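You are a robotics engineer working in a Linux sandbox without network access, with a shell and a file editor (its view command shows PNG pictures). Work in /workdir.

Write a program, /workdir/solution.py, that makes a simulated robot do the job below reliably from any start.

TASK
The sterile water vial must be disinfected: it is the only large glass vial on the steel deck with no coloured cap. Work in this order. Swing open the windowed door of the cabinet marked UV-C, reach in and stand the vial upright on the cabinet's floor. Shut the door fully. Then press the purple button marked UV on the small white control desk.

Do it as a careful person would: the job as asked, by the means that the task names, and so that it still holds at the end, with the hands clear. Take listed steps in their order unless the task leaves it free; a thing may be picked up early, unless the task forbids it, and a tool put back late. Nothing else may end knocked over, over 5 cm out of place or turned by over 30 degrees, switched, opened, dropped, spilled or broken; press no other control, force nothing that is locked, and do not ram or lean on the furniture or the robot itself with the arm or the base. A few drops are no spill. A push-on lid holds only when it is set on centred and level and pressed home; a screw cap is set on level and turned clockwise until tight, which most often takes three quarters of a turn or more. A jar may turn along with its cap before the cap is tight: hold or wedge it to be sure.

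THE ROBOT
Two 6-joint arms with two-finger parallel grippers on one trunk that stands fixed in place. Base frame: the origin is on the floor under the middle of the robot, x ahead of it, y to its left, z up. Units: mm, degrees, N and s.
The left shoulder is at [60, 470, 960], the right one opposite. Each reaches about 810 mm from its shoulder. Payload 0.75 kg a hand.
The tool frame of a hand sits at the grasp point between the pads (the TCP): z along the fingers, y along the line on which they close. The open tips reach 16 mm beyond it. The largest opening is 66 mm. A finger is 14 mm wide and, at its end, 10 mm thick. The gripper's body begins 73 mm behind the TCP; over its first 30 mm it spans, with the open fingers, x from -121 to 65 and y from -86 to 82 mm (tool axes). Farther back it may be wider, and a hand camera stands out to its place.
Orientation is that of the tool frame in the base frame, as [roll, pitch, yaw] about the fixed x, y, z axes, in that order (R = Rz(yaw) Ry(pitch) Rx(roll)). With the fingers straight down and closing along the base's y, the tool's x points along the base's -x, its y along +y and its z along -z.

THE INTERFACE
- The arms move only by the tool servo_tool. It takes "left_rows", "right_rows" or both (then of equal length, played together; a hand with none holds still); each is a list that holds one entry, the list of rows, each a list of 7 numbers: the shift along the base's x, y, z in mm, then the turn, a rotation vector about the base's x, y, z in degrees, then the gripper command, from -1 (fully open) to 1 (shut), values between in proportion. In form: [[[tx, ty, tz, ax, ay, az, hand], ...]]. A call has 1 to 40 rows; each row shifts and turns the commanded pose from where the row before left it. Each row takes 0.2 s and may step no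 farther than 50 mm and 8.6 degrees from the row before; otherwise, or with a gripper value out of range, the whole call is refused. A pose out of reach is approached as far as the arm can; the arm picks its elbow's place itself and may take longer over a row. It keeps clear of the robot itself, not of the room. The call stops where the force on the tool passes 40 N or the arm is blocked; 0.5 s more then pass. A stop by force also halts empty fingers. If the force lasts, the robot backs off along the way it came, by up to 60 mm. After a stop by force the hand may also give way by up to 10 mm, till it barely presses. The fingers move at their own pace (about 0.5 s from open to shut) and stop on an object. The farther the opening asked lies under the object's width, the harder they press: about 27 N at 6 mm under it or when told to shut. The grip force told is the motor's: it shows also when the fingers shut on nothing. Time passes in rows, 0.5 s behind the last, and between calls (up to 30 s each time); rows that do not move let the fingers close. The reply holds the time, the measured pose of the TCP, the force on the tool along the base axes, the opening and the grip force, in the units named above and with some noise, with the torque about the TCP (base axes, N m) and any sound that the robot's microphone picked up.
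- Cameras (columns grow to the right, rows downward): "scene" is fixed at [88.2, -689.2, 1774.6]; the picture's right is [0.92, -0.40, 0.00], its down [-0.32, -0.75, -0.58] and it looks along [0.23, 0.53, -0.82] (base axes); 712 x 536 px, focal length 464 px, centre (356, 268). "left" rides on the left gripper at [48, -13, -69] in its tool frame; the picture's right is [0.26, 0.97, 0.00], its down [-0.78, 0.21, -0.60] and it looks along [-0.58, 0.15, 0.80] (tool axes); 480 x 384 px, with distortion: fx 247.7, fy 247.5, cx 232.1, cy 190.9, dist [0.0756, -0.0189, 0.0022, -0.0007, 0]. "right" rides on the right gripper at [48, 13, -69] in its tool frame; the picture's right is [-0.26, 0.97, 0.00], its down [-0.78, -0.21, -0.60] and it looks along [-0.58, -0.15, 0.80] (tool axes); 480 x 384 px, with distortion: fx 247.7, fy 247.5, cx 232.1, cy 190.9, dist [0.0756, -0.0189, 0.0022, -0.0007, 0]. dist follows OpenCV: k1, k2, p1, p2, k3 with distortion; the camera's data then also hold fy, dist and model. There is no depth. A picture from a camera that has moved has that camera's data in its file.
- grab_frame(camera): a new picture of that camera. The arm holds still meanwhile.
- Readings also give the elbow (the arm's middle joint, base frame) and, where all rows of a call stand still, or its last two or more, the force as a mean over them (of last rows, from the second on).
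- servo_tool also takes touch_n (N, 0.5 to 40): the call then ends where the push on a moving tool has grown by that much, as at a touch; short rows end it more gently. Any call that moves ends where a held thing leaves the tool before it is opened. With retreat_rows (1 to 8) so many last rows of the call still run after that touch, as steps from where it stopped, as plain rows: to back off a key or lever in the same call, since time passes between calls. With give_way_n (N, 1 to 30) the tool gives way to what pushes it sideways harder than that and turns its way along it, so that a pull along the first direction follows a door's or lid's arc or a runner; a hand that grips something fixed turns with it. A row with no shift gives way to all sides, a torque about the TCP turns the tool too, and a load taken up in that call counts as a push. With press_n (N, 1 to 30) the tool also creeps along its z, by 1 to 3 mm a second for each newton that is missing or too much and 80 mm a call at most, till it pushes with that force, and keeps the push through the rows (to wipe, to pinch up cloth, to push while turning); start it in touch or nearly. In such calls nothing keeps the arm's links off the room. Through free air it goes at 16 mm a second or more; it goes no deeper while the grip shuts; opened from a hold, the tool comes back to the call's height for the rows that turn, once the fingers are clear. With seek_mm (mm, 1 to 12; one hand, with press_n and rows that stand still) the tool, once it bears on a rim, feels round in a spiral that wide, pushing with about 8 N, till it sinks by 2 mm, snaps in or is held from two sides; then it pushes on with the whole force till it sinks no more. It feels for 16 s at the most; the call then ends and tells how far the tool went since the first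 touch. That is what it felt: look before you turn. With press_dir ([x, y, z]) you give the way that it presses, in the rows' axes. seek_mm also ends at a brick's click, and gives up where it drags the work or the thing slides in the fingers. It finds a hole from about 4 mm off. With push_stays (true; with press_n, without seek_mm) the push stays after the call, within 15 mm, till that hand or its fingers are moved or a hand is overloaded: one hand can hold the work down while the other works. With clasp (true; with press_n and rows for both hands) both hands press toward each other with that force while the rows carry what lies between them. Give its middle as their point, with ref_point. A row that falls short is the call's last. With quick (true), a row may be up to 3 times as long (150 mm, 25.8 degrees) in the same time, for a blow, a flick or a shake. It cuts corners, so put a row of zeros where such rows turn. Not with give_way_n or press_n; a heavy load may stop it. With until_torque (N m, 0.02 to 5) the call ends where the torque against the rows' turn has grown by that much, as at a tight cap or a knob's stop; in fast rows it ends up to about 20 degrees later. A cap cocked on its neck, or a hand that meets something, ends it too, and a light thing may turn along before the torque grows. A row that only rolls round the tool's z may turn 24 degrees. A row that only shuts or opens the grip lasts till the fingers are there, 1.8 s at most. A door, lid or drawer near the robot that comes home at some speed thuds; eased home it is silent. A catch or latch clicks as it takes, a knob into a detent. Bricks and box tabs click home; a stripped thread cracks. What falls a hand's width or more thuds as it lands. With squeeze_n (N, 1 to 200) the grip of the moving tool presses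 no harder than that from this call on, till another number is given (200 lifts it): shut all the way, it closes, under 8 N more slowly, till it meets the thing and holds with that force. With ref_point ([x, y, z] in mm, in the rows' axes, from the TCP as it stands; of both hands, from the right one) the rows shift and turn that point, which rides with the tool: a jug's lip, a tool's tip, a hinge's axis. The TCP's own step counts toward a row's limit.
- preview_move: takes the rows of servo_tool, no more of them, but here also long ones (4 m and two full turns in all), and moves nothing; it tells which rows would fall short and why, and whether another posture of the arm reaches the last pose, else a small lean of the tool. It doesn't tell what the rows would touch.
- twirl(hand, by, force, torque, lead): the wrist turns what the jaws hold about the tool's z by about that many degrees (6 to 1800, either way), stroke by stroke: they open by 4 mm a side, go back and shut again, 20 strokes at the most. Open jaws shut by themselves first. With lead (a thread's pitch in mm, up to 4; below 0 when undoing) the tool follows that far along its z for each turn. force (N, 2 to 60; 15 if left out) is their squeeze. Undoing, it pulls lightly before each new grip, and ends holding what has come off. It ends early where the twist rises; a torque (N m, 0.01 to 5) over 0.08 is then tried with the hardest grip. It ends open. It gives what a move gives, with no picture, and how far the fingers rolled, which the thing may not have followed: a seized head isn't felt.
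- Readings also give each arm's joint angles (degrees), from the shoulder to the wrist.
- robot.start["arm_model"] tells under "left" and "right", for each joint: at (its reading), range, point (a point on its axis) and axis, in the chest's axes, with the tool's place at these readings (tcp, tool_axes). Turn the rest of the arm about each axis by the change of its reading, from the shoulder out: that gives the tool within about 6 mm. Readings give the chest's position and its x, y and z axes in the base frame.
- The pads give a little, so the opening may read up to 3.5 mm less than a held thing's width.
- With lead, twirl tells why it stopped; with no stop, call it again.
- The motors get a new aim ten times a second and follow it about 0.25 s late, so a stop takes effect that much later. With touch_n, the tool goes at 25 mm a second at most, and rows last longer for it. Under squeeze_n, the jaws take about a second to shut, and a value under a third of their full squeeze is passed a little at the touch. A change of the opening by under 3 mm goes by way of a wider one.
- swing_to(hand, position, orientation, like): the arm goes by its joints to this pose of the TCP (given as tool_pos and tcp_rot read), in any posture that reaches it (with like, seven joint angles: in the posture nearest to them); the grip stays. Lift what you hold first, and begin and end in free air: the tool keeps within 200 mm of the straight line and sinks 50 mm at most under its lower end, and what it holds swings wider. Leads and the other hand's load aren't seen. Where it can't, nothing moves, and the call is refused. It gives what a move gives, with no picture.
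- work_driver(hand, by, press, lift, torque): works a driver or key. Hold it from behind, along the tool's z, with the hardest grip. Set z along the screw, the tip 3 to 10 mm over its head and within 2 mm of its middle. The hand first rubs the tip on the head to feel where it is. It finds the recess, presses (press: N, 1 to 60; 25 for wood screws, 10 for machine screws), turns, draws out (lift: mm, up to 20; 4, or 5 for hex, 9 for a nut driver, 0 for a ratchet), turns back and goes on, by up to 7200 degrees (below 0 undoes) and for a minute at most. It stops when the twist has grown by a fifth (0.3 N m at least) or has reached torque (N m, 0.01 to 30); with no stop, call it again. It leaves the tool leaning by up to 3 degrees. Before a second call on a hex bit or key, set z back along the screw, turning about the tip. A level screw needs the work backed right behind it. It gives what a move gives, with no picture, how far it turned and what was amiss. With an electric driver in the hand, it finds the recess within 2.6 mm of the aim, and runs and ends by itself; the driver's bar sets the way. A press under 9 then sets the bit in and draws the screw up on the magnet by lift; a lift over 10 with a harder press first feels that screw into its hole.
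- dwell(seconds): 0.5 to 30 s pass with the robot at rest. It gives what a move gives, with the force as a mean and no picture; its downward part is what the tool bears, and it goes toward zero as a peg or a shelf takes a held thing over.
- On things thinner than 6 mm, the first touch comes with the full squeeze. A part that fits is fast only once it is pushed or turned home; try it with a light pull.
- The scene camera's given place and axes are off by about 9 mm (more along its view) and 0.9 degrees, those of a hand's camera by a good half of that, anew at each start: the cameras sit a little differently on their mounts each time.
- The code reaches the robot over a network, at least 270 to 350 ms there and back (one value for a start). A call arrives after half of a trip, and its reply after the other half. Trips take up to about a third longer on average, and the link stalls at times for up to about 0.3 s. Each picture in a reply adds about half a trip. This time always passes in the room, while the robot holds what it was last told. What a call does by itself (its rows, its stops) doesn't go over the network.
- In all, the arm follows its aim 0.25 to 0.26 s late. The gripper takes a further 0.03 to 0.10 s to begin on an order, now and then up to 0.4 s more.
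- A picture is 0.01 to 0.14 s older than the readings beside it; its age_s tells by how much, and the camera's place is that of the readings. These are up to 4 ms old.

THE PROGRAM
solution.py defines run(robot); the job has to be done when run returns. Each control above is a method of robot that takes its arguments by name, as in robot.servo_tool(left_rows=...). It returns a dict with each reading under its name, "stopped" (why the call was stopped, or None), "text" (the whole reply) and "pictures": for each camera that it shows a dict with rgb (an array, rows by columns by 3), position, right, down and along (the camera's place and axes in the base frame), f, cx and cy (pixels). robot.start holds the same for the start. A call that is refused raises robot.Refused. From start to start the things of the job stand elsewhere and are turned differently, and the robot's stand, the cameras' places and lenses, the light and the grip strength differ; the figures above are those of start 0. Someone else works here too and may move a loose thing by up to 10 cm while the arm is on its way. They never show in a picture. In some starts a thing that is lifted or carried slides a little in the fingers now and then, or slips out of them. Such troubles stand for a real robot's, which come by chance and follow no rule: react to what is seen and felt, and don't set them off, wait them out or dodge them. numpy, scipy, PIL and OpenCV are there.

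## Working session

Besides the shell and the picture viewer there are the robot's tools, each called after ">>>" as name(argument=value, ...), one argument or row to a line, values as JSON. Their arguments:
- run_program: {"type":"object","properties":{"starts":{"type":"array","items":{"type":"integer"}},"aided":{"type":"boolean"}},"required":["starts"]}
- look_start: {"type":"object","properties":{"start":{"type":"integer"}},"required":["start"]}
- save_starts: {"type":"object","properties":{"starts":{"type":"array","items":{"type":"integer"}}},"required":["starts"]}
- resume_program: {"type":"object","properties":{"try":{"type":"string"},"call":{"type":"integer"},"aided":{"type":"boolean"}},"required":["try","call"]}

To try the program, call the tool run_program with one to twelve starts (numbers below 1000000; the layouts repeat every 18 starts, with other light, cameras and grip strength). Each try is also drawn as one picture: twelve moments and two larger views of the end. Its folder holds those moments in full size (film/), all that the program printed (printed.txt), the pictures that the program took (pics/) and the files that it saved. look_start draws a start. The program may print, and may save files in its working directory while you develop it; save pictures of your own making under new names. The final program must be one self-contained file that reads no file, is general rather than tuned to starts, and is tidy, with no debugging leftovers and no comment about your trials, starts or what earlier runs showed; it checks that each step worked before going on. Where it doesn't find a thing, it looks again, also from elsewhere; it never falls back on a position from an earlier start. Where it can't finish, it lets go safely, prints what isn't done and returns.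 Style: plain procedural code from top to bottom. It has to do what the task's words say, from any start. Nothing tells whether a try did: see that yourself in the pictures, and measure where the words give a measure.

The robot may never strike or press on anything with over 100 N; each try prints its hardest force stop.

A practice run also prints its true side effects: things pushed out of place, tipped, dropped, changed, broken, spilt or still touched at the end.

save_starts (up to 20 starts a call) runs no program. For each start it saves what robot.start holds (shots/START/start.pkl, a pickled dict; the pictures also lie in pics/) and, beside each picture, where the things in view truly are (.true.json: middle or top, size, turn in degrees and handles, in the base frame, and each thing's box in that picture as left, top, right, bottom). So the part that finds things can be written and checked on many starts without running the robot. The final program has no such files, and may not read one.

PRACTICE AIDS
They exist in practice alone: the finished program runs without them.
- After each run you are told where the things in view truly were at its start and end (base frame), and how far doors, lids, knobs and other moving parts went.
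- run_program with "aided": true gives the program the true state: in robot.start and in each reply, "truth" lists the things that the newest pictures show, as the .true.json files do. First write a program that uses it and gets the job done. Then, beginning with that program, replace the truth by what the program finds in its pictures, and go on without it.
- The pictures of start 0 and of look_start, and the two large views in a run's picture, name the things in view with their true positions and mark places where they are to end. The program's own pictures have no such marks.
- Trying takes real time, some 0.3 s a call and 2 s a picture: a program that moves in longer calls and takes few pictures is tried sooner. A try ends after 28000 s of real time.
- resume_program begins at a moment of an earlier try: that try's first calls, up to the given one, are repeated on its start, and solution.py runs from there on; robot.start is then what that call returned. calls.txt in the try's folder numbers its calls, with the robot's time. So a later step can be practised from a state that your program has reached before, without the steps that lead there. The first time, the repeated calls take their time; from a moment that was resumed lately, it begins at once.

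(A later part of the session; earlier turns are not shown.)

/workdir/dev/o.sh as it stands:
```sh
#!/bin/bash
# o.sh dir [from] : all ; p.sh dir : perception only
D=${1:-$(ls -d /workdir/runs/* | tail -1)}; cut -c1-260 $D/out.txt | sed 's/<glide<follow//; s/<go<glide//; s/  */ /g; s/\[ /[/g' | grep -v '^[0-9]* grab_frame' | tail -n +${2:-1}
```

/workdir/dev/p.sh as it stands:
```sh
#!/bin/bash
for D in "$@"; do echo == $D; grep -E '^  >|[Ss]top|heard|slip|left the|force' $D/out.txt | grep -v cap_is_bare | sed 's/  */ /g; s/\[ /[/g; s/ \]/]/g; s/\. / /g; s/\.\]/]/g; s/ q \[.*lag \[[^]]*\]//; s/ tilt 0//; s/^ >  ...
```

>>> run_program(
  starts=[140004,140005,140006,140007,140008,140009,140010,140011,140012,140013,140014,140015],
  aided=true,
)

```text
start 140004: the program ran to its end; ended at 208 s after 97 calls; force stops 0; side effects: none; picture: runs/026_start140004/film.png
truly, at the start (base frame, mm): ultraviolet cabinet door middle [500.0, -35.0, 930.0], turned to 0.0 degrees (shut 0.0, open 120.0); sterile water vial middle [446.0, 392.0, 833.0], turned -94.0 degrees; ultraviolet start button middle [511.0, 236.0, 822.0], slid to -0.0 (shut 0.0, open 4.0); label print button middle [511.0, 196.0, 822.0], slid to -0.0 (shut 0.0, open 4.0); carousel index button middle [511.0, 277.0, 822.0], slid to -0.0 (shut 0.0, open 4.0); right mixer button middle [511.0, 318.0, 822.0], slid to -0.0 (shut 0.0, open 4.0); mix time dial middle [573.0, 260.0, 828.0], turned to -60.0 degrees (shut -60.0, open 60.0); left mixer button middle [511.0, 359.0, 822.0], slid to -0.0 (shut 0.0, open 4.0); cell power switch middle [583.0, 350.0, 838.0], turned to 22.0 degrees (shut -22.0, open 22.0); spray bottle trigger middle [695.0, 260.0, 960.0], turned to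 -0.0 degrees (shut 0.0, open 20.0); flip cap middle [553.0, 482.0, 893.0], turned -96.0 degrees; spray bottle middle [700.0, 230.0, 892.0], turned -80.0 degrees; large meropenem vial middle [553.0, 482.0, 837.0], turned -96.0 degrees; flip cap middle [564.0, 550.0, 893.0], turned -111.0 degrees
truly, at the end (base frame, mm): ultraviolet cabinet door middle [500.0, -35.0, 930.0], turned to -0.0 degrees (shut 0.0, open 120.0); ultraviolet start button middle [511.0, 236.0, 822.0], slid to -0.0 (shut 0.0, open 4.0); carousel index button middle [511.0, 277.0, 822.0], slid to -0.0 (shut 0.0, open 4.0); label print button middle [511.0, 196.0, 822.0], slid to -0.0 (shut 0.0, open 4.0); right mixer button middle [511.0, 318.0, 822.0], slid to -0.0 (shut 0.0, open 4.0); left mixer button middle [511.0, 359.0, 822.0], slid to -0.0 (shut 0.0, open 4.0); mix time dial middle [573.0, 260.0, 828.0], turned to -60.0 degrees (shut -60.0, open 60.0); cell power switch middle [583.0, 350.0, 838.0], turned to 22.0 degrees (shut -22.0, open 22.0); flip cap middle [553.0, 482.0, 893.0], turned -96.0 degrees; spray bottle trigger middle [695.0, 260.0, 960.0], turned to -0.0 degrees (shut 0.0, open 20.0); large meropenem vial middle [553.0, 482.0, 837.0], turned -96.0 degrees; flip cap middle [564.0, 550.0, 893.0], turned -111.0 degrees
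truly, parts that move: ultraviolet cabinet door turns from 0 (shut) to 120 (open) degrees: 0 at the start, 0 to 80.2 on the way, -0 at the end; ultraviolet start button slides from 0 (shut) to 4 (open) mm: -0 at the start, -0 to 4 on the way, -0 at the end; label print button slides from 0 (shut) to 4 (open) mm: -0 at the start, -0 to -0 on the way, -0 at the end; carousel index button slides from 0 (shut) to 4 (open) mm: -0 at the start, -0 to -0 on the way, -0 at the end; right mixer button slides from 0 (shut) to 4 (open) mm: -0 at the start, -0 to -0 on the way, -0 at the end; mix time dial turns from -60 (shut) to 60 (open) degrees: -60 at the start, -60 to -60 on the way, -60 at the end; left mixer button slides from 0 (shut) to 4 (open) mm: -0 at the start, -0 to -0 on the way, -0 at the end; cell power switch turns from -22 (shut) to 22 (open) degrees: 22 at the start, 22 to 22 on the way, 22 at the end
The vial stands in the cabinet, the door is shut and the UV lamps are on.

start 140005: the program ran to its end; ended at 250 s after 116 calls; force stops 0; side effects: none; picture: runs/026_start140005/film.png
truly, at the start (base frame, mm): ultraviolet cabinet door middle [500.0, 15.0, 930.0], turned to 0.0 degrees (shut 0.0, open 120.0); sterile water vial middle [277.0, 303.0, 833.0], turned 104.0 degrees; ultraviolet start button middle [511.0, 287.0, 822.0], slid to -0.0 (shut 0.0, open 4.0); label print button middle [511.0, 246.0, 822.0], slid to -0.0 (shut 0.0, open 4.0); carousel index button middle [511.0, 327.0, 822.0], slid to -0.0 (shut 0.0, open 4.0); right mixer button middle [511.0, 368.0, 822.0], slid to -0.0 (shut 0.0, open 4.0); mix time dial middle [573.0, 310.0, 828.0], turned to -60.0 degrees (shut -60.0, open 60.0); left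 mixer button middle [511.0, 409.0, 822.0], slid to -0.0 (shut 0.0, open 4.0); spray bottle trigger middle [695.0, 310.0, 960.0], turned to -0.0 degrees (shut 0.0, open 20.0); cell power switch middle [583.0, 400.0, 838.0], turned to 22.0 degrees (shut -22.0, open 22.0); flip cap middle [553.0, 532.0, 893.0], turned -96.0 degrees; spray bottle middle [700.0, 280.0, 892.0], turned -80.0 degrees; large meropenem vial middle [553.0, 532.0, 837.0], turned -96.0 degrees; right cell drawer middle [340.0, 180.0, 635.0], slid to 0.0 (shut 0.0, open 360.0)
truly, at the end (base frame, mm): ultraviolet cabinet door middle [500.0, 15.0, 930.0], turned to -0.0 degrees (shut 0.0, open 120.0); ultraviolet start button middle [511.0, 287.0, 822.0], slid to -0.0 (shut 0.0, open 4.0); carousel index button middle [511.0, 327.0, 822.0], slid to -0.0 (shut 0.0, open 4.0); label print button middle [511.0, 246.0, 822.0], slid to -0.0 (shut 0.0, open 4.0); right mixer button middle [511.0, 368.0, 822.0], slid to -0.0 (shut 0.0, open 4.0); left mixer button middle [511.0, 409.0, 822.0], slid to -0.0 (shut 0.0, open 4.0); mix time dial middle [573.0, 310.0, 828.0], turned to -60.0 degrees (shut -60.0, open 60.0); cell power switch middle [583.0, 400.0, 838.0], turned to 22.0 degrees (shut -22.0, open 22.0); flip cap middle [553.0, 532.0, 893.0], turned -96.0 degrees; spray bottle trigger middle [695.0, 310.0, 960.0], turned to -0.0 degrees (shut 0.0, open 20.0); large meropenem vial middle [553.0, 532.0, 837.0], turned -96.0 degrees; flip cap middle [564.0, 600.0, 893.0], turned -111.0 degrees
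truly, parts that move: ultraviolet cabinet door turns from 0 (shut) to 120 (open) degrees: 0 at the start, 0 to 81.2 on the way, -0 at the end; ultraviolet start button slides from 0 (shut) to 4 (open) mm: -0 at the start, -0 to 4 on the way, -0 at the end; label print button slides from 0 (shut) to 4 (open) mm: -0 at the start, -0 to -0 on the way, -0 at the end; carousel index button slides from 0 (shut) to 4 (open) mm: -0 at the start, -0 to -0 on the way, -0 at the end; right mixer button slides from 0 (shut) to 4 (open) mm: -0 at the start, -0 to -0 on the way, -0 at the end; mix time dial turns from -60 (shut) to 60 (open) degrees: -60 at the start, -60 to -60 on the way, -60 at the end; left mixer button slides from 0 (shut) to 4 (open) mm: -0 at the start, -0 to -0 on the way, -0 at the end; spray bottle trigger turns from 0 (shut) to 20 (open) degrees: -0 at the start, -0 to -0 on the way, -0 at the end
The vial stands in the cabinet, the door is shut and the UV lamps are on.

start 140006: the program ran to its end; ended at 301 s after 156 calls; force stops 0; side effects: none; picture: runs/026_start140006/film.png
truly, at the start (base frame, mm): ultraviolet cabinet door middle [550.0, -85.0, 930.0], turned to 0.0 degrees (shut 0.0, open 120.0); sterile water vial middle [439.0, 251.0, 833.0], turned 93.0 degrees; ultraviolet start button middle [561.0, 186.0, 822.0], slid to -0.0 (shut 0.0, open 4.0); label print button middle [561.0, 146.0, 822.0], slid to -0.0 (shut 0.0, open 4.0); carousel index button middle [561.0, 227.0, 822.0], slid to -0.0 (shut 0.0, open 4.0); right mixer button middle [561.0, 268.0, 822.0], slid to -0.0 (shut 0.0, open 4.0); left mixer button middle [561.0, 309.0, 822.0], slid to -0.0 (shut 0.0, open 4.0); mix time dial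 middle [623.0, 210.0, 828.0], turned to -60.0 degrees (shut -60.0, open 60.0)
truly, at the end (base frame, mm): ultraviolet cabinet door middle [550.0, -85.0, 930.0], turned to -0.0 degrees (shut 0.0, open 120.0); ultraviolet start button middle [561.0, 186.0, 822.0], slid to -0.0 (shut 0.0, open 4.0); carousel index button middle [561.0, 227.0, 822.0], slid to -0.0 (shut 0.0, open 4.0); label print button middle [561.0, 146.0, 822.0], slid to -0.0 (shut 0.0, open 4.0); right mixer button middle [561.0, 268.0, 822.0], slid to -0.0 (shut 0.0, open 4.0); left mixer button middle [561.0, 309.0, 822.0], slid to -0.0 (shut 0.0, open 4.0); mix time dial middle [623.0, 210.0, 828.0], turned to -60.0 degrees (shut -60.0, open 60.0); cell power switch middle [633.0, 300.0, 838.0], turned to 22.0 degrees (shut -22.0, open 22.0); flip cap middle [603.0, 432.0, 893.0], turned -96.0 degrees; spray bottle trigger middle [745.0, 210.0, 960.0], turned to -0.0 degrees (shut 0.0, open 20.0); large meropenem vial middle [603.0, 432.0, 837.0], turned -96.0 degrees; flip cap middle [614.0, 500.0, 893.0], turned -111.0 degrees
truly, parts that move: ultraviolet cabinet door turns from 0 (shut) to 120 (open) degrees: 0 at the start, 0 to 79.4 on the way, -0 at the end; ultraviolet start button slides from 0 (shut) to 4 (open) mm: -0 at the start, -0 to 4 on the way, -0 at the end; label print button slides from 0 (shut) to 4 (open) mm: -0 at the start, -0 to -0 on the way, -0 at the end; carousel index button slides from 0 (shut) to 4 (open) mm: -0 at the start, -0 to -0 on the way, -0 at the end; right mixer button slides from 0 (shut) to 4 (open) mm: -0 at the start, -0 to -0 on the way, -0 at the end; left mixer button slides from 0 (shut) to 4 (open) mm: -0 at the start, -0 to -0 on the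 way, -0 at the end; mix time dial turns from -60 (shut) to 60 (open) degrees: -60 at the start, -60 to -60 on the way, -60 at the end; cell power switch turns from -22 (shut) to 22 (open) degrees: 22 at the start, 22 to 22 on the way, 22 at the end
The vial stands in the cabinet, the door is shut and the UV lamps are on.

start 140007: the program ran to its end; ended at 292 s after 149 calls; force stops 0; side effects: none; picture: runs/026_start140007/film.png
truly, at the start (base frame, mm): ultraviolet cabinet door middle [500.0, 15.0, 930.0], turned to 0.0 degrees (shut 0.0, open 120.0); sterile water vial middle [376.0, 460.0, 833.0], turned 132.0 degrees; ultraviolet start button middle [511.0, 286.0, 822.0], slid to -0.0 (shut 0.0, open 4.0); carousel index button middle [511.0, 327.0, 822.0], slid to -0.0 (shut 0.0, open 4.0); label print button middle [511.0, 246.0, 822.0], slid to -0.0 (shut 0.0, open 4.0); right mixer button middle [511.0, 368.0, 822.0], slid to -0.0 (shut 0.0, open 4.0); left mixer button middle [511.0, 409.0, 822.0], slid to -0.0 (shut 0.0, open 4.0); mix time dial middle [573.0, 310.0, 828.0], turned to -60.0 degrees (shut -60.0, open 60.0)
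truly, at the end (base frame, mm): ultraviolet cabinet door middle [500.0, 15.0, 930.0], turned to -0.0 degrees (shut 0.0, open 120.0); ultraviolet start button middle [511.0, 286.0, 822.0], slid to -0.0 (shut 0.0, open 4.0); carousel index button middle [511.0, 327.0, 822.0], slid to -0.0 (shut 0.0, open 4.0); label print button middle [511.0, 246.0, 822.0], slid to -0.0 (shut 0.0, open 4.0); right mixer button middle [511.0, 368.0, 822.0], slid to -0.0 (shut 0.0, open 4.0); left mixer button middle [511.0, 409.0, 822.0], slid to -0.0 (shut 0.0, open 4.0); mix time dial middle [573.0, 310.0, 828.0], turned to -60.0 degrees (shut -60.0, open 60.0); cell power switch middle [583.0, 400.0, 838.0], turned to 22.0 degrees (shut -22.0, open 22.0); flip cap middle [553.0, 532.0, 893.0], turned -96.0 degrees; spray bottle trigger middle [695.0, 310.0, 960.0], turned to -0.0 degrees (shut 0.0, open 20.0); large meropenem vial middle [553.0, 532.0, 837.0], turned -96.0 degrees; flip cap middle [564.0, 600.0, 893.0], turned -111.0 degrees
truly, parts that move: ultraviolet cabinet door turns from 0 (shut) to 120 (open) degrees: 0 at the start, 0 to 80.7 on the way, -0 at the end; ultraviolet start button slides from 0 (shut) to 4 (open) mm: -0 at the start, -0 to 4 on the way, -0 at the end; carousel index button slides from 0 (shut) to 4 (open) mm: -0 at the start, -0 to -0 on the way, -0 at the end; label print button slides from 0 (shut) to 4 (open) mm: -0 at the start, -0 to -0 on the way, -0 at the end; right mixer button slides from 0 (shut) to 4 (open) mm: -0 at the start, -0 to -0 on the way, -0 at the end; left mixer button slides from 0 (shut) to 4 (open) mm: -0 at the start, -0 to -0 on the way, -0 at the end; mix time dial turns from -60 (shut) to 60 (open) degrees: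 -60 at the start, -60 to -60 on the way, -60 at the end; cell power switch turns from -22 (shut) to 22 (open) degrees: 22 at the start, 22 to 22 on the way, 22 at the end
The vial stands in the cabinet, the door is shut and the UV lamps are on.

start 140008: the program ran to its end; ended at 196 s after 101 calls; force stops 0; side effects: vial shelf is still touched; picture: runs/026_start140008/film.png
truly, at the start (base frame, mm): ultraviolet cabinet door middle [500.0, -135.0, 930.0], turned to 0.0 degrees (shut 0.0, open 120.0); sterile water vial middle [446.0, 241.0, 833.0], turned 21.0 degrees; ultraviolet start button middle [511.0, 137.0, 822.0], slid to -0.0 (shut 0.0, open 4.0); label print button middle [511.0, 96.0, 822.0], slid to -0.0 (shut 0.0, open 4.0); carousel index button middle [511.0, 177.0, 822.0], slid to -0.0 (shut 0.0, open 4.0); right mixer button middle [511.0, 218.0, 822.0], slid to -0.0 (shut 0.0, open 4.0); left mixer button middle [511.0, 259.0, 822.0], slid to -0.0 (shut 0.0, open 4.0); mix time dial middle [573.0, 160.0, 828.0], turned to -60.0 degrees (shut -60.0, open 60.0); cell power switch middle [583.0, 250.0, 838.0], turned to 22.0 degrees (shut -22.0, open 22.0); right cell drawer middle [340.0, 30.0, 635.0], slid to 0.0 (shut 0.0, open 360.0); spray bottle trigger middle [695.0, 160.0, 960.0], turned to -0.0 degrees (shut 0.0, open 20.0); flip cap middle [553.0, 382.0, 893.0], turned -96.0 degrees
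truly, at the end (base frame, mm): ultraviolet cabinet door middle [347.0, -253.0, 930.0], turned to 79.9 degrees (shut 0.0, open 120.0); sterile water vial middle [383.0, -28.0, 833.0], turned -10.0 degrees; ultraviolet start button middle [511.0, 137.0, 822.0], slid to -0.0 (shut 0.0, open 4.0); label print button middle [511.0, 96.0, 822.0], slid to -0.0 (shut 0.0, open 4.0); right cell drawer middle [340.0, 30.0, 635.0], slid to 0.0 (shut 0.0, open 360.0); carousel index button middle [511.0, 177.0, 822.0], slid to -0.0 (shut 0.0, open 4.0); right mixer button middle [511.0, 218.0, 822.0], slid to -0.0 (shut 0.0, open 4.0); left mixer button middle [511.0, 259.0, 822.0], slid to -0.0 (shut 0.0, open 4.0); flip cap middle [553.0, 382.0, 893.0], turned -96.0 degrees; large meropenem vial middle [553.0, 382.0, 837.0], turned -96.0 degrees
truly, parts that move: ultraviolet cabinet door turns from 0 (shut) to 120 (open) degrees: 0 at the start, 0 to 80 on the way, 79.9 at the end; ultraviolet start button slides from 0 (shut) to 4 (open) mm: -0 at the start, -0 to -0 on the way, -0 at the end; label print button slides from 0 (shut) to 4 (open) mm: -0 at the start, -0 to -0 on the way, -0 at the end; carousel index button slides from 0 (shut) to 4 (open) mm: -0 at the start, -0 to -0 on the way, -0 at the end; right mixer button slides from 0 (shut) to 4 (open) mm: -0 at the start, -0 to -0 on the way, -0 at the end; left mixer button slides from 0 (shut) to 4 (open) mm: -0 at the start, -0 to -0 on the way, -0 at the end; mix time dial turns from -60 (shut) to 60 (open) degrees: -60 at the start, -60 to -60 on the way, -60 at the end; cell power switch turns from -22 (shut) to 22 (open) degrees: 22 at the start, 22 to 22 on the way, 22 at the end
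Stopped: the left hand did not come to its place. Not done: stand the vial inside, shut the door, press the UV button.
The left hand could not be drawn back: the left hand did not come to its place

start 140009: the program ran to its end; ended at 287 s after 136 calls; force stops 0; side effects: none; picture: runs/026_start140009/film.png
truly, at the start (base frame, mm): ultraviolet cabinet door middle [500.0, -35.0, 930.0], turned to 0.0 degrees (shut 0.0, open 120.0); sterile water vial middle [337.0, 431.0, 833.0], turned -79.0 degrees; ultraviolet start button middle [511.0, 237.0, 822.0], slid to -0.0 (shut 0.0, open 4.0); carousel index button middle [511.0, 277.0, 822.0], slid to -0.0 (shut 0.0, open 4.0); right mixer button middle [511.0, 318.0, 822.0], slid to -0.0 (shut 0.0, open 4.0); left mixer button middle [511.0, 359.0, 822.0], slid to -0.0 (shut 0.0, open 4.0); label print button middle [511.0, 196.0, 822.0], slid to -0.0 (shut 0.0, open 4.0); mix time dial middle [573.0, 260.0, 828.0], turned to -60.0 degrees (shut -60.0, open 60.0); flip cap middle [553.0, 482.0, 893.0], turned -96.0 degrees; cell power switch middle [583.0, 350.0, 838.0], turned to 22.0 degrees (shut -22.0, open 22.0); large meropenem vial middle [553.0, 482.0, 837.0], turned -96.0 degrees; spray bottle trigger middle [695.0, 260.0, 960.0], turned to -0.0 degrees (shut 0.0, open 20.0); flip cap middle [564.0, 550.0, 893.0], turned -111.0 degrees; large ampicillin vial middle [564.0, 550.0, 837.0], turned -111.0 degrees; spray bottle middle [700.0, 230.0, 892.0], turned -80.0 degrees; flip cap middle [563.0, 618.0, 893.0], turned -89.0 degrees
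truly, at the end (base frame, mm): ultraviolet cabinet door middle [500.0, -35.0, 930.0], turned to -0.0 degrees (shut 0.0, open 120.0); ultraviolet start button middle [511.0, 237.0, 822.0], slid to -0.0 (shut 0.0, open 4.0); carousel index button middle [511.0, 277.0, 822.0], slid to -0.0 (shut 0.0, open 4.0); label print button middle [511.0, 196.0, 822.0], slid to -0.0 (shut 0.0, open 4.0); right mixer button middle [511.0, 318.0, 822.0], slid to -0.0 (shut 0.0, open 4.0); left mixer button middle [511.0, 359.0, 822.0], slid to -0.0 (shut 0.0, open 4.0); mix time dial middle [573.0, 260.0, 828.0], turned to -60.0 degrees (shut -60.0, open 60.0); cell power switch middle [583.0, 350.0, 838.0], turned to 22.0 degrees (shut -22.0, open 22.0); flip cap middle [553.0, 482.0, 893.0], turned -96.0 degrees; spray bottle trigger middle [695.0, 260.0, 960.0], turned to -0.0 degrees (shut 0.0, open 20.0); large meropenem vial middle [553.0, 482.0, 837.0], turned -96.0 degrees; flip cap middle [564.0, 550.0, 893.0], turned -111.0 degrees
truly, parts that move: ultraviolet cabinet door turns from 0 (shut) to 120 (open) degrees: 0 at the start, 0 to 80.6 on the way, -0 at the end; ultraviolet start button slides from 0 (shut) to 4 (open) mm: -0 at the start, -0 to 4 on the way, -0 at the end; carousel index button slides from 0 (shut) to 4 (open) mm: -0 at the start, -0 to -0 on the way, -0 at the end; right mixer button slides from 0 (shut) to 4 (open) mm: -0 at the start, -0 to -0 on the way, -0 at the end; left mixer button slides from 0 (shut) to 4 (open) mm: -0 at the start, -0 to -0 on the way, -0 at the end; label print button slides from 0 (shut) to 4 (open) mm: -0 at the start, -0 to -0 on the way, -0 at the end; mix time dial turns from -60 (shut) to 60 (open) degrees: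 -60 at the start, -60 to -60 on the way, -60 at the end; cell power switch turns from -22 (shut) to 22 (open) degrees: 22 at the start, 22 to 22 on the way, 22 at the end
The vial stands in the cabinet, the door is shut and the UV lamps are on.

start 140010: the program ran to its end; ended at 270 s after 134 calls; force stops 0; side effects: none; picture: runs/026_start140010/film.png
truly, at the start (base frame, mm): ultraviolet cabinet door middle [500.0, 15.0, 930.0], turned to 0.0 degrees (shut 0.0, open 120.0); sterile water vial middle [407.0, 402.0, 833.0], turned 118.0 degrees; ultraviolet start button middle [511.0, 286.0, 822.0], slid to -0.0 (shut 0.0, open 4.0); label print button middle [511.0, 246.0, 822.0], slid to -0.0 (shut 0.0, open 4.0); carousel index button middle [511.0, 327.0, 822.0], slid to -0.0 (shut 0.0, open 4.0); right mixer button middle [511.0, 368.0, 822.0], slid to -0.0 (shut 0.0, open 4.0)
truly, at the end (base frame, mm): ultraviolet cabinet door middle [500.0, 15.0, 930.0], turned to -0.0 degrees (shut 0.0, open 120.0); ultraviolet start button middle [511.0, 286.0, 822.0], slid to -0.0 (shut 0.0, open 4.0); carousel index button middle [511.0, 327.0, 822.0], slid to -0.0 (shut 0.0, open 4.0); label print button middle [511.0, 246.0, 822.0], slid to -0.0 (shut 0.0, open 4.0); right mixer button middle [511.0, 368.0, 822.0], slid to -0.0 (shut 0.0, open 4.0); left mixer button middle [511.0, 409.0, 822.0], slid to -0.0 (shut 0.0, open 4.0); mix time dial middle [573.0, 310.0, 828.0], turned to -60.0 degrees (shut -60.0, open 60.0); cell power switch middle [583.0, 400.0, 838.0], turned to 22.0 degrees (shut -22.0, open 22.0); flip cap middle [553.0, 532.0, 893.0], turned -96.0 degrees; spray bottle trigger middle [695.0, 310.0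, 960.0], turned to -0.0 degrees (shut 0.0, open 20.0); large meropenem vial middle [553.0, 532.0, 837.0], turned -96.0 degrees; flip cap middle [564.0, 600.0, 893.0], turned -111.0 degrees
truly, parts that move: ultraviolet cabinet door turns from 0 (shut) to 120 (open) degrees: 0 at the start, 0 to 81.7 on the way, -0 at the end; ultraviolet start button slides from 0 (shut) to 4 (open) mm: -0 at the start, -0 to 4 on the way, -0 at the end; label print button slides from 0 (shut) to 4 (open) mm: -0 at the start, -0 to -0 on the way, -0 at the end; carousel index button slides from 0 (shut) to 4 (open) mm: -0 at the start, -0 to -0 on the way, -0 at the end; right mixer button slides from 0 (shut) to 4 (open) mm: -0 at the start, -0 to -0 on the way, -0 at the end; left mixer button slides from 0 (shut) to 4 (open) mm: -0 at the start, -0 to -0 on the way, -0 at the end; cell power switch turns from -22 (shut) to 22 (open) degrees: 22 at the start, 22 to 22 on the way, 22 at the end; mix time dial turns from -60 (shut) to 60 (open) degrees: -60 at the start, -60 to -60 on the way, -60 at the end
The vial stands in the cabinet, the door is shut and the UV lamps are on.

start 140011: the program ran to its end; ended at 317 s after 153 calls; force stops 0; side effects: none; picture: runs/026_start140011/film.png
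truly, at the start (base frame, mm): ultraviolet cabinet door middle [500.0, -35.0, 930.0], turned to 0.0 degrees (shut 0.0, open 120.0); sterile water vial middle [418.0, 237.0, 833.0], turned 99.0 degrees; ultraviolet start button middle [511.0, 236.0, 822.0], slid to -0.0 (shut 0.0, open 4.0); right mixer button middle [511.0, 318.0, 822.0], slid to -0.0 (shut 0.0, open 4.0); carousel index button middle [511.0, 277.0, 822.0], slid to -0.0 (shut 0.0, open 4.0); left mixer button middle [511.0, 359.0, 822.0], slid to -0.0 (shut 0.0, open 4.0); label print button middle [511.0, 196.0, 822.0], slid to -0.0 (shut 0.0, open 4.0); cell power switch middle [583.0, 350.0, 838.0], turned to 22.0 degrees (shut -22.0, open 22.0); mix time dial middle [573.0, 260.0, 828.0], turned to -60.0 degrees (shut -60.0, open 60.0); flip cap middle [553.0, 482.0, 893.0], turned -96.0 degrees; spray bottle trigger middle [695.0, 260.0, 960.0], turned to -0.0 degrees (shut 0.0, open 20.0); large meropenem vial middle [553.0, 482.0, 837.0], turned -96.0 degrees; flip cap middle [564.0, 550.0, 893.0], turned -111.0 degrees; spray bottle middle [700.0, 230.0, 892.0], turned -80.0 degrees; large ampicillin vial middle [564.0, 550.0, 837.0], turned -111.0 degrees; flip cap middle [563.0, 618.0, 893.0], turned -89.0 degrees
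truly, at the end (base frame, mm): ultraviolet cabinet door middle [500.0, -35.0, 930.0], turned to -0.0 degrees (shut 0.0, open 120.0); ultraviolet start button middle [511.0, 236.0, 822.0], slid to -0.0 (shut 0.0, open 4.0); carousel index button middle [511.0, 277.0, 822.0], slid to -0.0 (shut 0.0, open 4.0); label print button middle [511.0, 196.0, 822.0], slid to -0.0 (shut 0.0, open 4.0); right mixer button middle [511.0, 318.0, 822.0], slid to -0.0 (shut 0.0, open 4.0); left mixer button middle [511.0, 359.0, 822.0], slid to -0.0 (shut 0.0, open 4.0); mix time dial middle [573.0, 260.0, 828.0], turned to -60.0 degrees (shut -60.0, open 60.0); cell power switch middle [583.0, 350.0, 838.0], turned to 22.0 degrees (shut -22.0, open 22.0); flip cap middle [553.0, 482.0, 893.0], turned -96.0 degrees; spray bottle trigger middle [695.0, 260.0, 960.0], turned to -0.0 degrees (shut 0.0, open 20.0); large meropenem vial middle [553.0, 482.0, 837.0], turned -96.0 degrees; flip cap middle [564.0, 550.0, 893.0], turned -111.0 degrees
truly, parts that move: ultraviolet cabinet door turns from 0 (shut) to 120 (open) degrees: 0 at the start, 0 to 80 on the way, -0 at the end; ultraviolet start button slides from 0 (shut) to 4 (open) mm: -0 at the start, -0 to 4 on the way, -0 at the end; right mixer button slides from 0 (shut) to 4 (open) mm: -0 at the start, -0 to -0 on the way, -0 at the end; carousel index button slides from 0 (shut) to 4 (open) mm: -0 at the start, -0 to -0 on the way, -0 at the end; left mixer button slides from 0 (shut) to 4 (open) mm: -0 at the start, -0 to -0 on the way, -0 at the end; label print button slides from 0 (shut) to 4 (open) mm: -0 at the start, -0 to -0 on the way, -0 at the end; cell power switch turns from -22 (shut) to 22 (open) degrees: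 22 at the start, 22 to 22 on the way, 22 at the end; mix time dial turns from -60 (shut) to 60 (open) degrees: -60 at the start, -60 to -60 on the way, -60 at the end
The vial stands in the cabinet, the door is shut and the UV lamps are on.

start 140012: the program ran to its end; ended at 176 s after 87 calls; force stops 0; side effects: vial shelf is still touched; picture: runs/026_start140012/film.png
truly, at the start (base frame, mm): ultraviolet cabinet door middle [500.0, -35.0, 930.0], turned to 0.0 degrees (shut 0.0, open 120.0); sterile water vial middle [297.0, 225.0, 833.0], turned 68.0 degrees; ultraviolet start button middle [511.0, 237.0, 822.0], slid to -0.0 (shut 0.0, open 4.0); label print button middle [511.0, 196.0, 822.0], slid to -0.0 (shut 0.0, open 4.0); carousel index button middle [511.0, 277.0, 822.0], slid to -0.0 (shut 0.0, open 4.0); right mixer button middle [511.0, 318.0, 822.0], slid to -0.0 (shut 0.0, open 4.0); left mixer button middle [511.0, 359.0, 822.0], slid to -0.0 (shut 0.0, open 4.0); mix time dial middle [573.0, 260.0, 828.0], turned to -60.0 degrees (shut -60.0, open 60.0); spray bottle trigger middle [695.0, 260.0, 960.0], turned to -0.0 degrees (shut 0.0, open 20.0); cell power switch middle [583.0, 350.0, 838.0], turned to 22.0 degrees (shut -22.0, open 22.0)
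truly, at the end (base frame, mm): ultraviolet cabinet door middle [347.0, -151.0, 930.0], turned to 79.5 degrees (shut 0.0, open 120.0); sterile water vial middle [546.0, -16.0, 863.0], turned 134.0 degrees; ultraviolet start button middle [511.0, 237.0, 822.0], slid to -0.0 (shut 0.0, open 4.0); mix time dial middle [573.0, 260.0, 828.0], turned to -60.0 degrees (shut -60.0, open 60.0); carousel index button middle [511.0, 277.0, 822.0], slid to -0.0 (shut 0.0, open 4.0); right mixer button middle [511.0, 318.0, 822.0], slid to -0.0 (shut 0.0, open 4.0); right cell drawer middle [340.0, 130.0, 635.0], slid to 0.0 (shut 0.0, open 360.0); left mixer button middle [511.0, 359.0, 822.0], slid to -0.0 (shut 0.0, open 4.0)
truly, parts that move: ultraviolet cabinet door turns from 0 (shut) to 120 (open) degrees: 0 at the start, 0 to 79.6 on the way, 79.5 at the end; ultraviolet start button slides from 0 (shut) to 4 (open) mm: -0 at the start, -0 to -0 on the way, -0 at the end; label print button slides from 0 (shut) to 4 (open) mm: -0 at the start, -0 to -0 on the way, -0 at the end; carousel index button slides from 0 (shut) to 4 (open) mm: -0 at the start, -0 to -0 on the way, -0 at the end; right mixer button slides from 0 (shut) to 4 (open) mm: -0 at the start, -0 to -0 on the way, -0 at the end; left mixer button slides from 0 (shut) to 4 (open) mm: -0 at the start, -0 to -0 on the way, -0 at the end; mix time dial turns from -60 (shut) to 60 (open) degrees: -60 at the start, -60 to -60 on the way, -60 at the end; spray bottle trigger turns from 0 (shut) to 20 (open) degrees: -0 at the start, -0 to -0 on the way, -0 at the end
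Stopped: the left hand did not come to its place. Not done: stand the vial inside, shut the door, press the UV button.
The left hand could not be drawn back: the left hand did not come to its place

start 140013: the program ran to its end; ended at 297 s after 147 calls; force stops 0; side effects: none; picture: runs/026_start140013/film.png
truly, at the start (base frame, mm): ultraviolet cabinet door middle [550.0, -85.0, 930.0], turned to 0.0 degrees (shut 0.0, open 120.0); sterile water vial middle [422.0, 336.0, 833.0], turned -135.0 degrees; ultraviolet start button middle [561.0, 186.0, 822.0], slid to -0.0 (shut 0.0, open 4.0); carousel index button middle [561.0, 227.0, 822.0], slid to -0.0 (shut 0.0, open 4.0); label print button middle [561.0, 146.0, 822.0], slid to -0.0 (shut 0.0, open 4.0); right mixer button middle [561.0, 268.0, 822.0], slid to -0.0 (shut 0.0, open 4.0); left mixer button middle [561.0, 309.0, 822.0], slid to -0.0 (shut 0.0, open 4.0); mix time dial middle [623.0, 210.0, 828.0], turned to -60.0 degrees (shut -60.0, open 60.0); cell power switch middle [633.0, 300.0, 838.0], turned to 22.0 degrees (shut -22.0, open 22.0); flip cap middle [603.0, 432.0, 893.0], turned -96.0 degrees; spray bottle trigger middle [745.0, 210.0, 960.0], turned to -0.0 degrees (shut 0.0, open 20.0); large meropenem vial middle [603.0, 432.0, 837.0], turned -96.0 degrees; spray bottle middle [750.0, 180.0, 892.0], turned -80.0 degrees; large ampicillin vial middle [614.0, 500.0, 837.0], turned -111.0 degrees
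truly, at the end (base frame, mm): ultraviolet cabinet door middle [550.0, -85.0, 930.0], turned to -0.0 degrees (shut 0.0, open 120.0); ultraviolet start button middle [561.0, 186.0, 822.0], slid to -0.0 (shut 0.0, open 4.0); carousel index button middle [561.0, 227.0, 822.0], slid to -0.0 (shut 0.0, open 4.0); label print button middle [561.0, 146.0, 822.0], slid to -0.0 (shut 0.0, open 4.0); right mixer button middle [561.0, 268.0, 822.0], slid to -0.0 (shut 0.0, open 4.0); left mixer button middle [561.0, 309.0, 822.0], slid to -0.0 (shut 0.0, open 4.0); mix time dial middle [623.0, 210.0, 828.0], turned to -60.0 degrees (shut -60.0, open 60.0); cell power switch middle [633.0, 300.0, 838.0], turned to 22.0 degrees (shut -22.0, open 22.0); flip cap middle [603.0, 432.0, 893.0], turned -96.0 degrees; spray bottle trigger middle [745.0, 210.0, 960.0], turned to -0.0 degrees (shut 0.0, open 20.0); large meropenem vial middle [603.0, 432.0, 837.0], turned -96.0 degrees; flip cap middle [614.0, 500.0, 893.0], turned -111.0 degrees
truly, parts that move: ultraviolet cabinet door turns from 0 (shut) to 120 (open) degrees: 0 at the start, 0 to 80.6 on the way, -0 at the end; ultraviolet start button slides from 0 (shut) to 4 (open) mm: -0 at the start, -0 to 3.8 on the way, -0 at the end; carousel index button slides from 0 (shut) to 4 (open) mm: -0 at the start, -0 to -0 on the way, -0 at the end; label print button slides from 0 (shut) to 4 (open) mm: -0 at the start, -0 to -0 on the way, -0 at the end; right mixer button slides from 0 (shut) to 4 (open) mm: -0 at the start, -0 to -0 on the way, -0 at the end; left mixer button slides from 0 (shut) to 4 (open) mm: -0 at the start, -0 to -0 on the way, -0 at the end; mix time dial turns from -60 (shut) to 60 (open) degrees: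 -60 at the start, -60 to -60 on the way, -60 at the end; cell power switch turns from -22 (shut) to 22 (open) degrees: 22 at the start, 22 to 22 on the way, 22 at the end
The vial stands in the cabinet, the door is shut and the UV lamps are on.

start 140014: the program ran to its end; ended at 403 s after 178 calls; force stops 0; side effects: none; picture: runs/026_start140014/film.png
truly, at the start (base frame, mm): ultraviolet cabinet door middle [500.0, -35.0, 930.0], turned to 0.0 degrees (shut 0.0, open 120.0); sterile water vial middle [301.0, 167.0, 833.0], turned -48.0 degrees; ultraviolet start button middle [511.0, 236.0, 822.0], slid to -0.0 (shut 0.0, open 4.0); label print button middle [511.0, 196.0, 822.0], slid to -0.0 (shut 0.0, open 4.0); carousel index button middle [511.0, 277.0, 822.0], slid to -0.0 (shut 0.0, open 4.0); right mixer button middle [511.0, 318.0, 822.0], slid to -0.0 (shut 0.0, open 4.0); mix time dial middle [573.0, 260.0, 828.0], turned to -60.0 degrees (shut -60.0, open 60.0); left mixer button middle [511.0, 359.0, 822.0], slid to -0.0 (shut 0.0, open 4.0); cell power switch middle [583.0, 350.0, 838.0], turned to 22.0 degrees (shut -22.0, open 22.0); spray bottle trigger middle [695.0, 260.0, 960.0], turned to -0.0 degrees (shut 0.0, open 20.0); flip cap middle [553.0, 482.0, 893.0], turned -96.0 degrees; spray bottle middle [700.0, 230.0, 892.0], turned -80.0 degrees
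truly, at the end (base frame, mm): ultraviolet cabinet door middle [500.0, -35.0, 930.0], turned to -0.0 degrees (shut 0.0, open 120.0); ultraviolet start button middle [511.0, 236.0, 822.0], slid to -0.0 (shut 0.0, open 4.0); carousel index button middle [511.0, 277.0, 822.0], slid to -0.0 (shut 0.0, open 4.0); label print button middle [511.0, 196.0, 822.0], slid to -0.0 (shut 0.0, open 4.0); right mixer button middle [511.0, 318.0, 822.0], slid to -0.0 (shut 0.0, open 4.0); left mixer button middle [511.0, 359.0, 822.0], slid to -0.0 (shut 0.0, open 4.0); mix time dial middle [573.0, 260.0, 828.0], turned to -60.0 degrees (shut -60.0, open 60.0); cell power switch middle [583.0, 350.0, 838.0], turned to 22.0 degrees (shut -22.0, open 22.0); flip cap middle [553.0, 482.0, 893.0], turned -96.0 degrees; spray bottle trigger middle [695.0, 260.0, 960.0], turned to -0.0 degrees (shut 0.0, open 20.0); large meropenem vial middle [553.0, 482.0, 837.0], turned -96.0 degrees; flip cap middle [564.0, 550.0, 893.0], turned -111.0 degrees
truly, parts that move: ultraviolet cabinet door turns from 0 (shut) to 120 (open) degrees: 0 at the start, 0 to 80.6 on the way, -0 at the end; ultraviolet start button slides from 0 (shut) to 4 (open) mm: -0 at the start, -0 to 4 on the way, -0 at the end; label print button slides from 0 (shut) to 4 (open) mm: -0 at the start, -0 to -0 on the way, -0 at the end; carousel index button slides from 0 (shut) to 4 (open) mm: -0 at the start, -0 to -0 on the way, -0 at the end; right mixer button slides from 0 (shut) to 4 (open) mm: -0 at the start, -0 to -0 on the way, -0 at the end; mix time dial turns from -60 (shut) to 60 (open) degrees: -60 at the start, -60 to -60 on the way, -60 at the end; left mixer button slides from 0 (shut) to 4 (open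) mm: -0 at the start, -0 to -0 on the way, -0 at the end; cell power switch turns from -22 (shut) to 22 (open) degrees: 22 at the start, 22 to 22 on the way, 22 at the end
The vial stands in the cabinet, the door is shut and the UV lamps are on.

start 140015: the program ran to its end; ended at 168 s after 85 calls; force stops 0; side effects: vial shelf is still touched; picture: runs/026_start140015/film.png
truly, at the start (base frame, mm): ultraviolet cabinet door middle [550.0, -85.0, 930.0], turned to 0.0 degrees (shut 0.0, open 120.0); sterile water vial middle [347.0, 162.0, 833.0], turned -103.0 degrees; ultraviolet start button middle [561.0, 187.0, 822.0], slid to -0.0 (shut 0.0, open 4.0); label print button middle [561.0, 146.0, 822.0], slid to -0.0 (shut 0.0, open 4.0); carousel index button middle [561.0, 227.0, 822.0], slid to -0.0 (shut 0.0, open 4.0); right mixer button middle [561.0, 268.0, 822.0], slid to -0.0 (shut 0.0, open 4.0); left mixer button middle [561.0, 309.0, 822.0], slid to -0.0 (shut 0.0, open 4.0); mix time dial middle [623.0, 210.0, 828.0], turned to -60.0 degrees (shut -60.0, open 60.0)
truly, at the end (base frame, mm): ultraviolet cabinet door middle [397.0, -204.0, 930.0], turned to 80.6 degrees (shut 0.0, open 120.0); sterile water vial middle [588.0, -33.0, 863.0], turned -72.0 degrees; UV cabinet floor top [665.0, -90.0, 810.0], turned -90.0 degrees; ultraviolet start button middle [561.0, 187.0, 822.0], slid to -0.0 (shut 0.0, open 4.0); label print button middle [561.0, 146.0, 822.0], slid to -0.0 (shut 0.0, open 4.0); mix time dial middle [623.0, 210.0, 828.0], turned to -60.0 degrees (shut -60.0, open 60.0); spray bottle middle [750.0, 180.0, 892.0], turned -80.0 degrees; carousel index button middle [561.0, 227.0,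 822.0], slid to -0.0 (shut 0.0, open 4.0); spray bottle trigger middle [745.0, 210.0, 960.0], turned to -0.0 degrees (shut 0.0, open 20.0); right mixer button middle [561.0, 268.0, 822.0], slid to -0.0 (shut 0.0, open 4.0); cell power switch middle [633.0, 300.0, 838.0], turned to 22.0 degrees (shut -22.0, open 22.0); right cell drawer middle [390.0, 80.0, 635.0], slid to 0.0 (shut 0.0, open 360.0); left mixer button middle [561.0, 309.0, 822.0], slid to -0.0 (shut 0.0, open 4.0); cleaning sponge middle [880.0, 231.0, 791.0]
truly, parts that move: ultraviolet cabinet door turns from 0 (shut) to 120 (open) degrees: 0 at the start, 0 to 80.6 on the way, 80.6 at the end; ultraviolet start button slides from 0 (shut) to 4 (open) mm: -0 at the start, -0 to -0 on the way, -0 at the end; label print button slides from 0 (shut) to 4 (open) mm: -0 at the start, -0 to -0 on the way, -0 at the end; carousel index button slides from 0 (shut) to 4 (open) mm: -0 at the start, -0 to -0 on the way, -0 at the end; right mixer button slides from 0 (shut) to 4 (open) mm: -0 at the start, -0 to -0 on the way, -0 at the end; left mixer button slides from 0 (shut) to 4 (open) mm: -0 at the start, -0 to -0 on the way, -0 at the end; mix time dial turns from -60 (shut) to 60 (open) degrees: -60 at the start, -60 to -60 on the way, -60 at the end; cell power switch turns from -22 (shut) to 22 (open) degrees: 22 at the start, 22 to 22 on the way, 22 at the end
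Stopped: the left hand did not come to its place. Not done: stand the vial inside, shut the door, press the UV button.
The left hand could not be drawn back: the left hand did not come to its place
```

```bash
cd /workdir/runs; for n in 140008 140012 140015; do echo == $n; /workdir/dev/o.sh 026_start$n | sed -n '/FAKE SLIP/,$p' | sed 's/stand_vial_inside<move_vial<//; s/ q \[[^]]*\]//' | cut -c1-170 | head -17; done
```

```text
== 140008
 > FAKE SLIP 16 19
77 156 carry_in l [-68.8 253.1 858.5] [-17.9 19.6 -0.1] F [-6 13 5] w 51.2 0.2 lag [1 -2 4] 
78 158 carry_in l [-51. 226.1 888.4] [-18.5 20.3 -0.4] F [-8 16 3] w 41.1 26.6 lag [0 0 -2] 
79 159 carry_in l [-48.9 224.6 891.4] [-18. 20. 0.2] F [-7 16 3] w 41.1 27.4 lag [1 0 1] 
 > vial_in_hand [-11.4 86.8 20.4] 0.36 TRUE [-57. 227. 806.] tilt 1
81 163 carry_in l [-102.9 256.3 876.1] [-17.6 20.6 1. ] F [6 -16 -10] w 41.1 26.9 lag [0 0 2] 
82 164 carry_in l [-100.5 251.2 865.7] [-18.4 18.2 -0.5] F [-4 13 11] w 40.6 26.4 lag [3 -1 9] 
83 166 carry_in l [-100.5 251. 865.7] [-18.8 18. -0.9] F [3 -12 16] w 40.3 25.6 lag [1 4 -11] 
84 168 carry_in l [-102.2 254. 865.7] [-18.6 19.3 -0.7] F [4 -13 18] w 40.3 25.4 lag [-2 9 -15] 
85 169 carry_in l [-102.9 256.1 865.4] [-18.1 20.4 -0.6] F [-4 10 20] w 40.3 25.4 lag [-3 12 -15] 
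86 171 carry_in l [-102.8 255.8 865.4] [-17.9 20.4 -0.4] F [-4 12 21] w 40.3 25.1 lag [-3 11 -15] 
87 172 carry_in l [-102.6 255.6 865.7] [-17.8 19.9 -0.3] F [0 2 20] w 40.3 25.4 lag [-3 11 -15] 
88 174 carry_in l [-102.8 255.9 865.6] [-17.8 19.9 -0.3] F [-2 4 19] w 40.3 25.5 lag [-3 12 -15] 
89 176 carry_in l [-102.7 255.8 865.8] [-17.9 19.9 0. ] F [-4 8 21] w 40.4 25.7 lag [-3 12 -15] 
90 177 let_go<set_down<go l [-102.7 255.7 865.9] [-17.9 20. 0.4] F [-4 11 22] w 40.3 24.5 lag [-3 12 -15] 
91 179 let_go<set_down<go l [-102.4 255.4 865.9] [-18. 19.9 0.4] F [-2 3 19] w 40.3 25.0 lag [-3 11 -15] 
92 181 let_go<set_down<go l [-102.5 255.8 865.9] [-17.9 20.1 0.3] F [-2 8 19] w 40.2 24.3 lag [-3 11 -15] 
== 140012
 > FAKE SLIP 7 12
59 133 carry_in l [54.9 169.1 894. ] [-9.4 19.4 -0.1] F [-12 17 4] w 30.5 32.3 lag [0 2 2] 
60 134 carry_in l [56.1 168.9 893.9] [-9.1 19.4 -0.2] F [-14 21 9] w 30.4 31.8 lag [1 1 -4] 
61 135 carry_in l [57.2 167.8 893.8] [-9.1 19.5 -0.3] F [-13 21 10] w 30.4 31.6 lag [0 1 -11] 
62 137 carry_in l [57.2 168.1 894.1] [-9.1 19. -0.2] F [8 -12 9] w 30.0 30.3 lag [-2 2 -15] 
63 138 carry_in l [56. 169.3 893.7] [-8.9 20.1 0.1] F [12 -16 9] w 30.1 30.5 lag [-3 3 -15] 
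64 139 carry_in l [55.7 169. 893.8] [-9. 20.1 0.1] F [10 -16 10] w 30.3 30.4 lag [-4 2 -15] 
65 140 carry_in l [55.6 169. 893.8] [-9. 20. 0.1] F [13 -16 10] w 30.0 30.7 lag [-5 2 -15] 
66 142 carry_in l [55.5 169. 893.8] [-9. 20. 0.1] F [12 -14 10] w 30.0 30.2 lag [-5 2 -15] 
 > vial_in_hand [-12.6 77.8 2.4] 0.21 TRUE [26. 173. 810.] tilt 0
68 145 carry_in l [75.9 159.9 893.8] [-9.5 20. -0.3] F [-16 19 15] w 30.4 31.1 lag [-5 2 -15] 
69 146 carry_in l [77.5 160.2 893.9] [-9.9 19.9 -0.3] F [-4 1 13] w 30.1 30.4 lag [-1 6 -15] 
70 148 carry_in l [80.7 165.1 894.1] [-9.2 19.7 -0.2] F [6 -11 11] w 30.0 30.4 lag [2 11 -15] 
71 149 carry_in l [81.1 167. 893.9] [-8.6 20.6 -0.2] F [-12 16 12] w 30.1 30.3 lag [1 10 -15] 
72 151 carry_in l [81.5 166. 893.8] [-8.6 20.2 -0.1] F [-8 8 15] w 30.0 30.7 lag [0 8 -15] 
73 152 carry_in l [81.5 165.9 893.9] [-8.9 19.8 0.1] F [13 -18 13] w 30.1 29.9 lag [-2 6 -15] 
74 154 carry_in l [81.4 165.6 894. ] [-9.2 19.8 0.1] F [1 -1 14] w 30.1 29.5 lag [-3 5 -15] 
== 140015
 > FAKE SLIP 12 14
57 125 carry_in l [-69.1 252. 859. ] [-12.4 19.2 -0.7] F [-6 14 7] w 51.2 0.2 lag [0 0 4] 
58 127 carry_in l [-51.9 219.6 889.6] [-12.3 20.4 0. ] F [-10 16 4] w 46.8 32.7 lag [-1 -1 -2] 
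59 128 carry_in l [-48.8 221.6 891.9] [-11.9 19.7 0.1] F [4 -6 -4] w 46.8 32.4 lag [1 1 1] 
 > vial_in_hand [-6. 79. 16.] 0.37 TRUE [-55. 222. 813.] tilt 1
61 130 carry_in l [-50. 223.5 888.1] [-11.4 20.9 0.3] F [7 -12 -10] w 46.5 32.9 lag [-1 1 2] 
62 131 carry_in l [-49.6 221.1 891.8] [-12. 19.7 0.2] F [9 -16 -9] w 46.5 32.8 lag [-1 -1 7] 
63 134 carry_in l [24.9 204.5 894.2] [-12.6 19.3 -0.7] F [-14 18 4] w 46.5 33.3 lag [-1 -1 7] 
64 135 carry_in l [26.8 205.4 889. ] [-11.4 20. 0.1] F [-13 20 5] w 46.5 33.1 lag [0 0 -1] 
 > vial_in_hand [-6. 79.6 16. ] 0.38 TRUE [20. 206. 810.] tilt 1
66 138 carry_in l [49.6 196.8 888.7] [-12.9 19.1 -0.9] F [-16 17 9] w 46.7 33.3 lag [-2 -1 -3] 
67 140 carry_in l [51. 197.3 888.6] [-12.2 19.2 -1. ] F [-12 16 12] w 46.7 33.1 lag [-1 2 -14] 
68 141 carry_in l [50.6 198.1 888.6] [-12.1 19.2 -0.4] F [12 -19 9] w 46.0 32.3 lag [-2 5 -15] 
69 143 carry_in l [49.7 199.9 888.6] [-12. 19.7 -0. ] F [9 -14 10] w 45.9 31.5 lag [-2 7 -15] 
70 144 carry_in l [49.5 200. 888.8] [-12.2 20.2 0.2] F [-1 -2 8] w 45.9 31.4 lag [-2 7 -15] 
71 146 carry_in l [50.2 199. 889.2] [-12.2 20.4 0.6] F [-12 16 12] w 45.9 30.9 lag [-1 6 -15] 
72 147 carry_in l [49.9 200.2 888.7] [-12.2 19.7 -0.1] F [0 -2 12] w 46.3 31.4 lag [-1 7 -15] 
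```

```bash
cd /workdir/runs; cat 02[123]_*/out.txt | grep -o -E "^[0-9]+ [0-9]+ [a-z_<]+ [lr] .*lag \[[^]]*\]" | sed -E 's/^[0-9]+ [0-9]+ ([a-z_<]+) ([lr]) .*lag \[ *(-?[0-9]+) +(-?[0-9]+) +(-?[0-9]+)\]/\2 \1 \5/' | awk '$3<-4{c[$1" "$2" "$3]++} END{for(k in c) print k, c[k]}' | sort | head -40
```

```text
l press_uv<go<glide -5 1
l press_uv<go<glide -6 1
l stand_vial_inside<draw_back<go -5 3
l stand_vial_inside<draw_back<go -6 3
l stand_vial_inside<push_deeper<go -5 2
r open_door<take_handle<set_jaws -5 3
```

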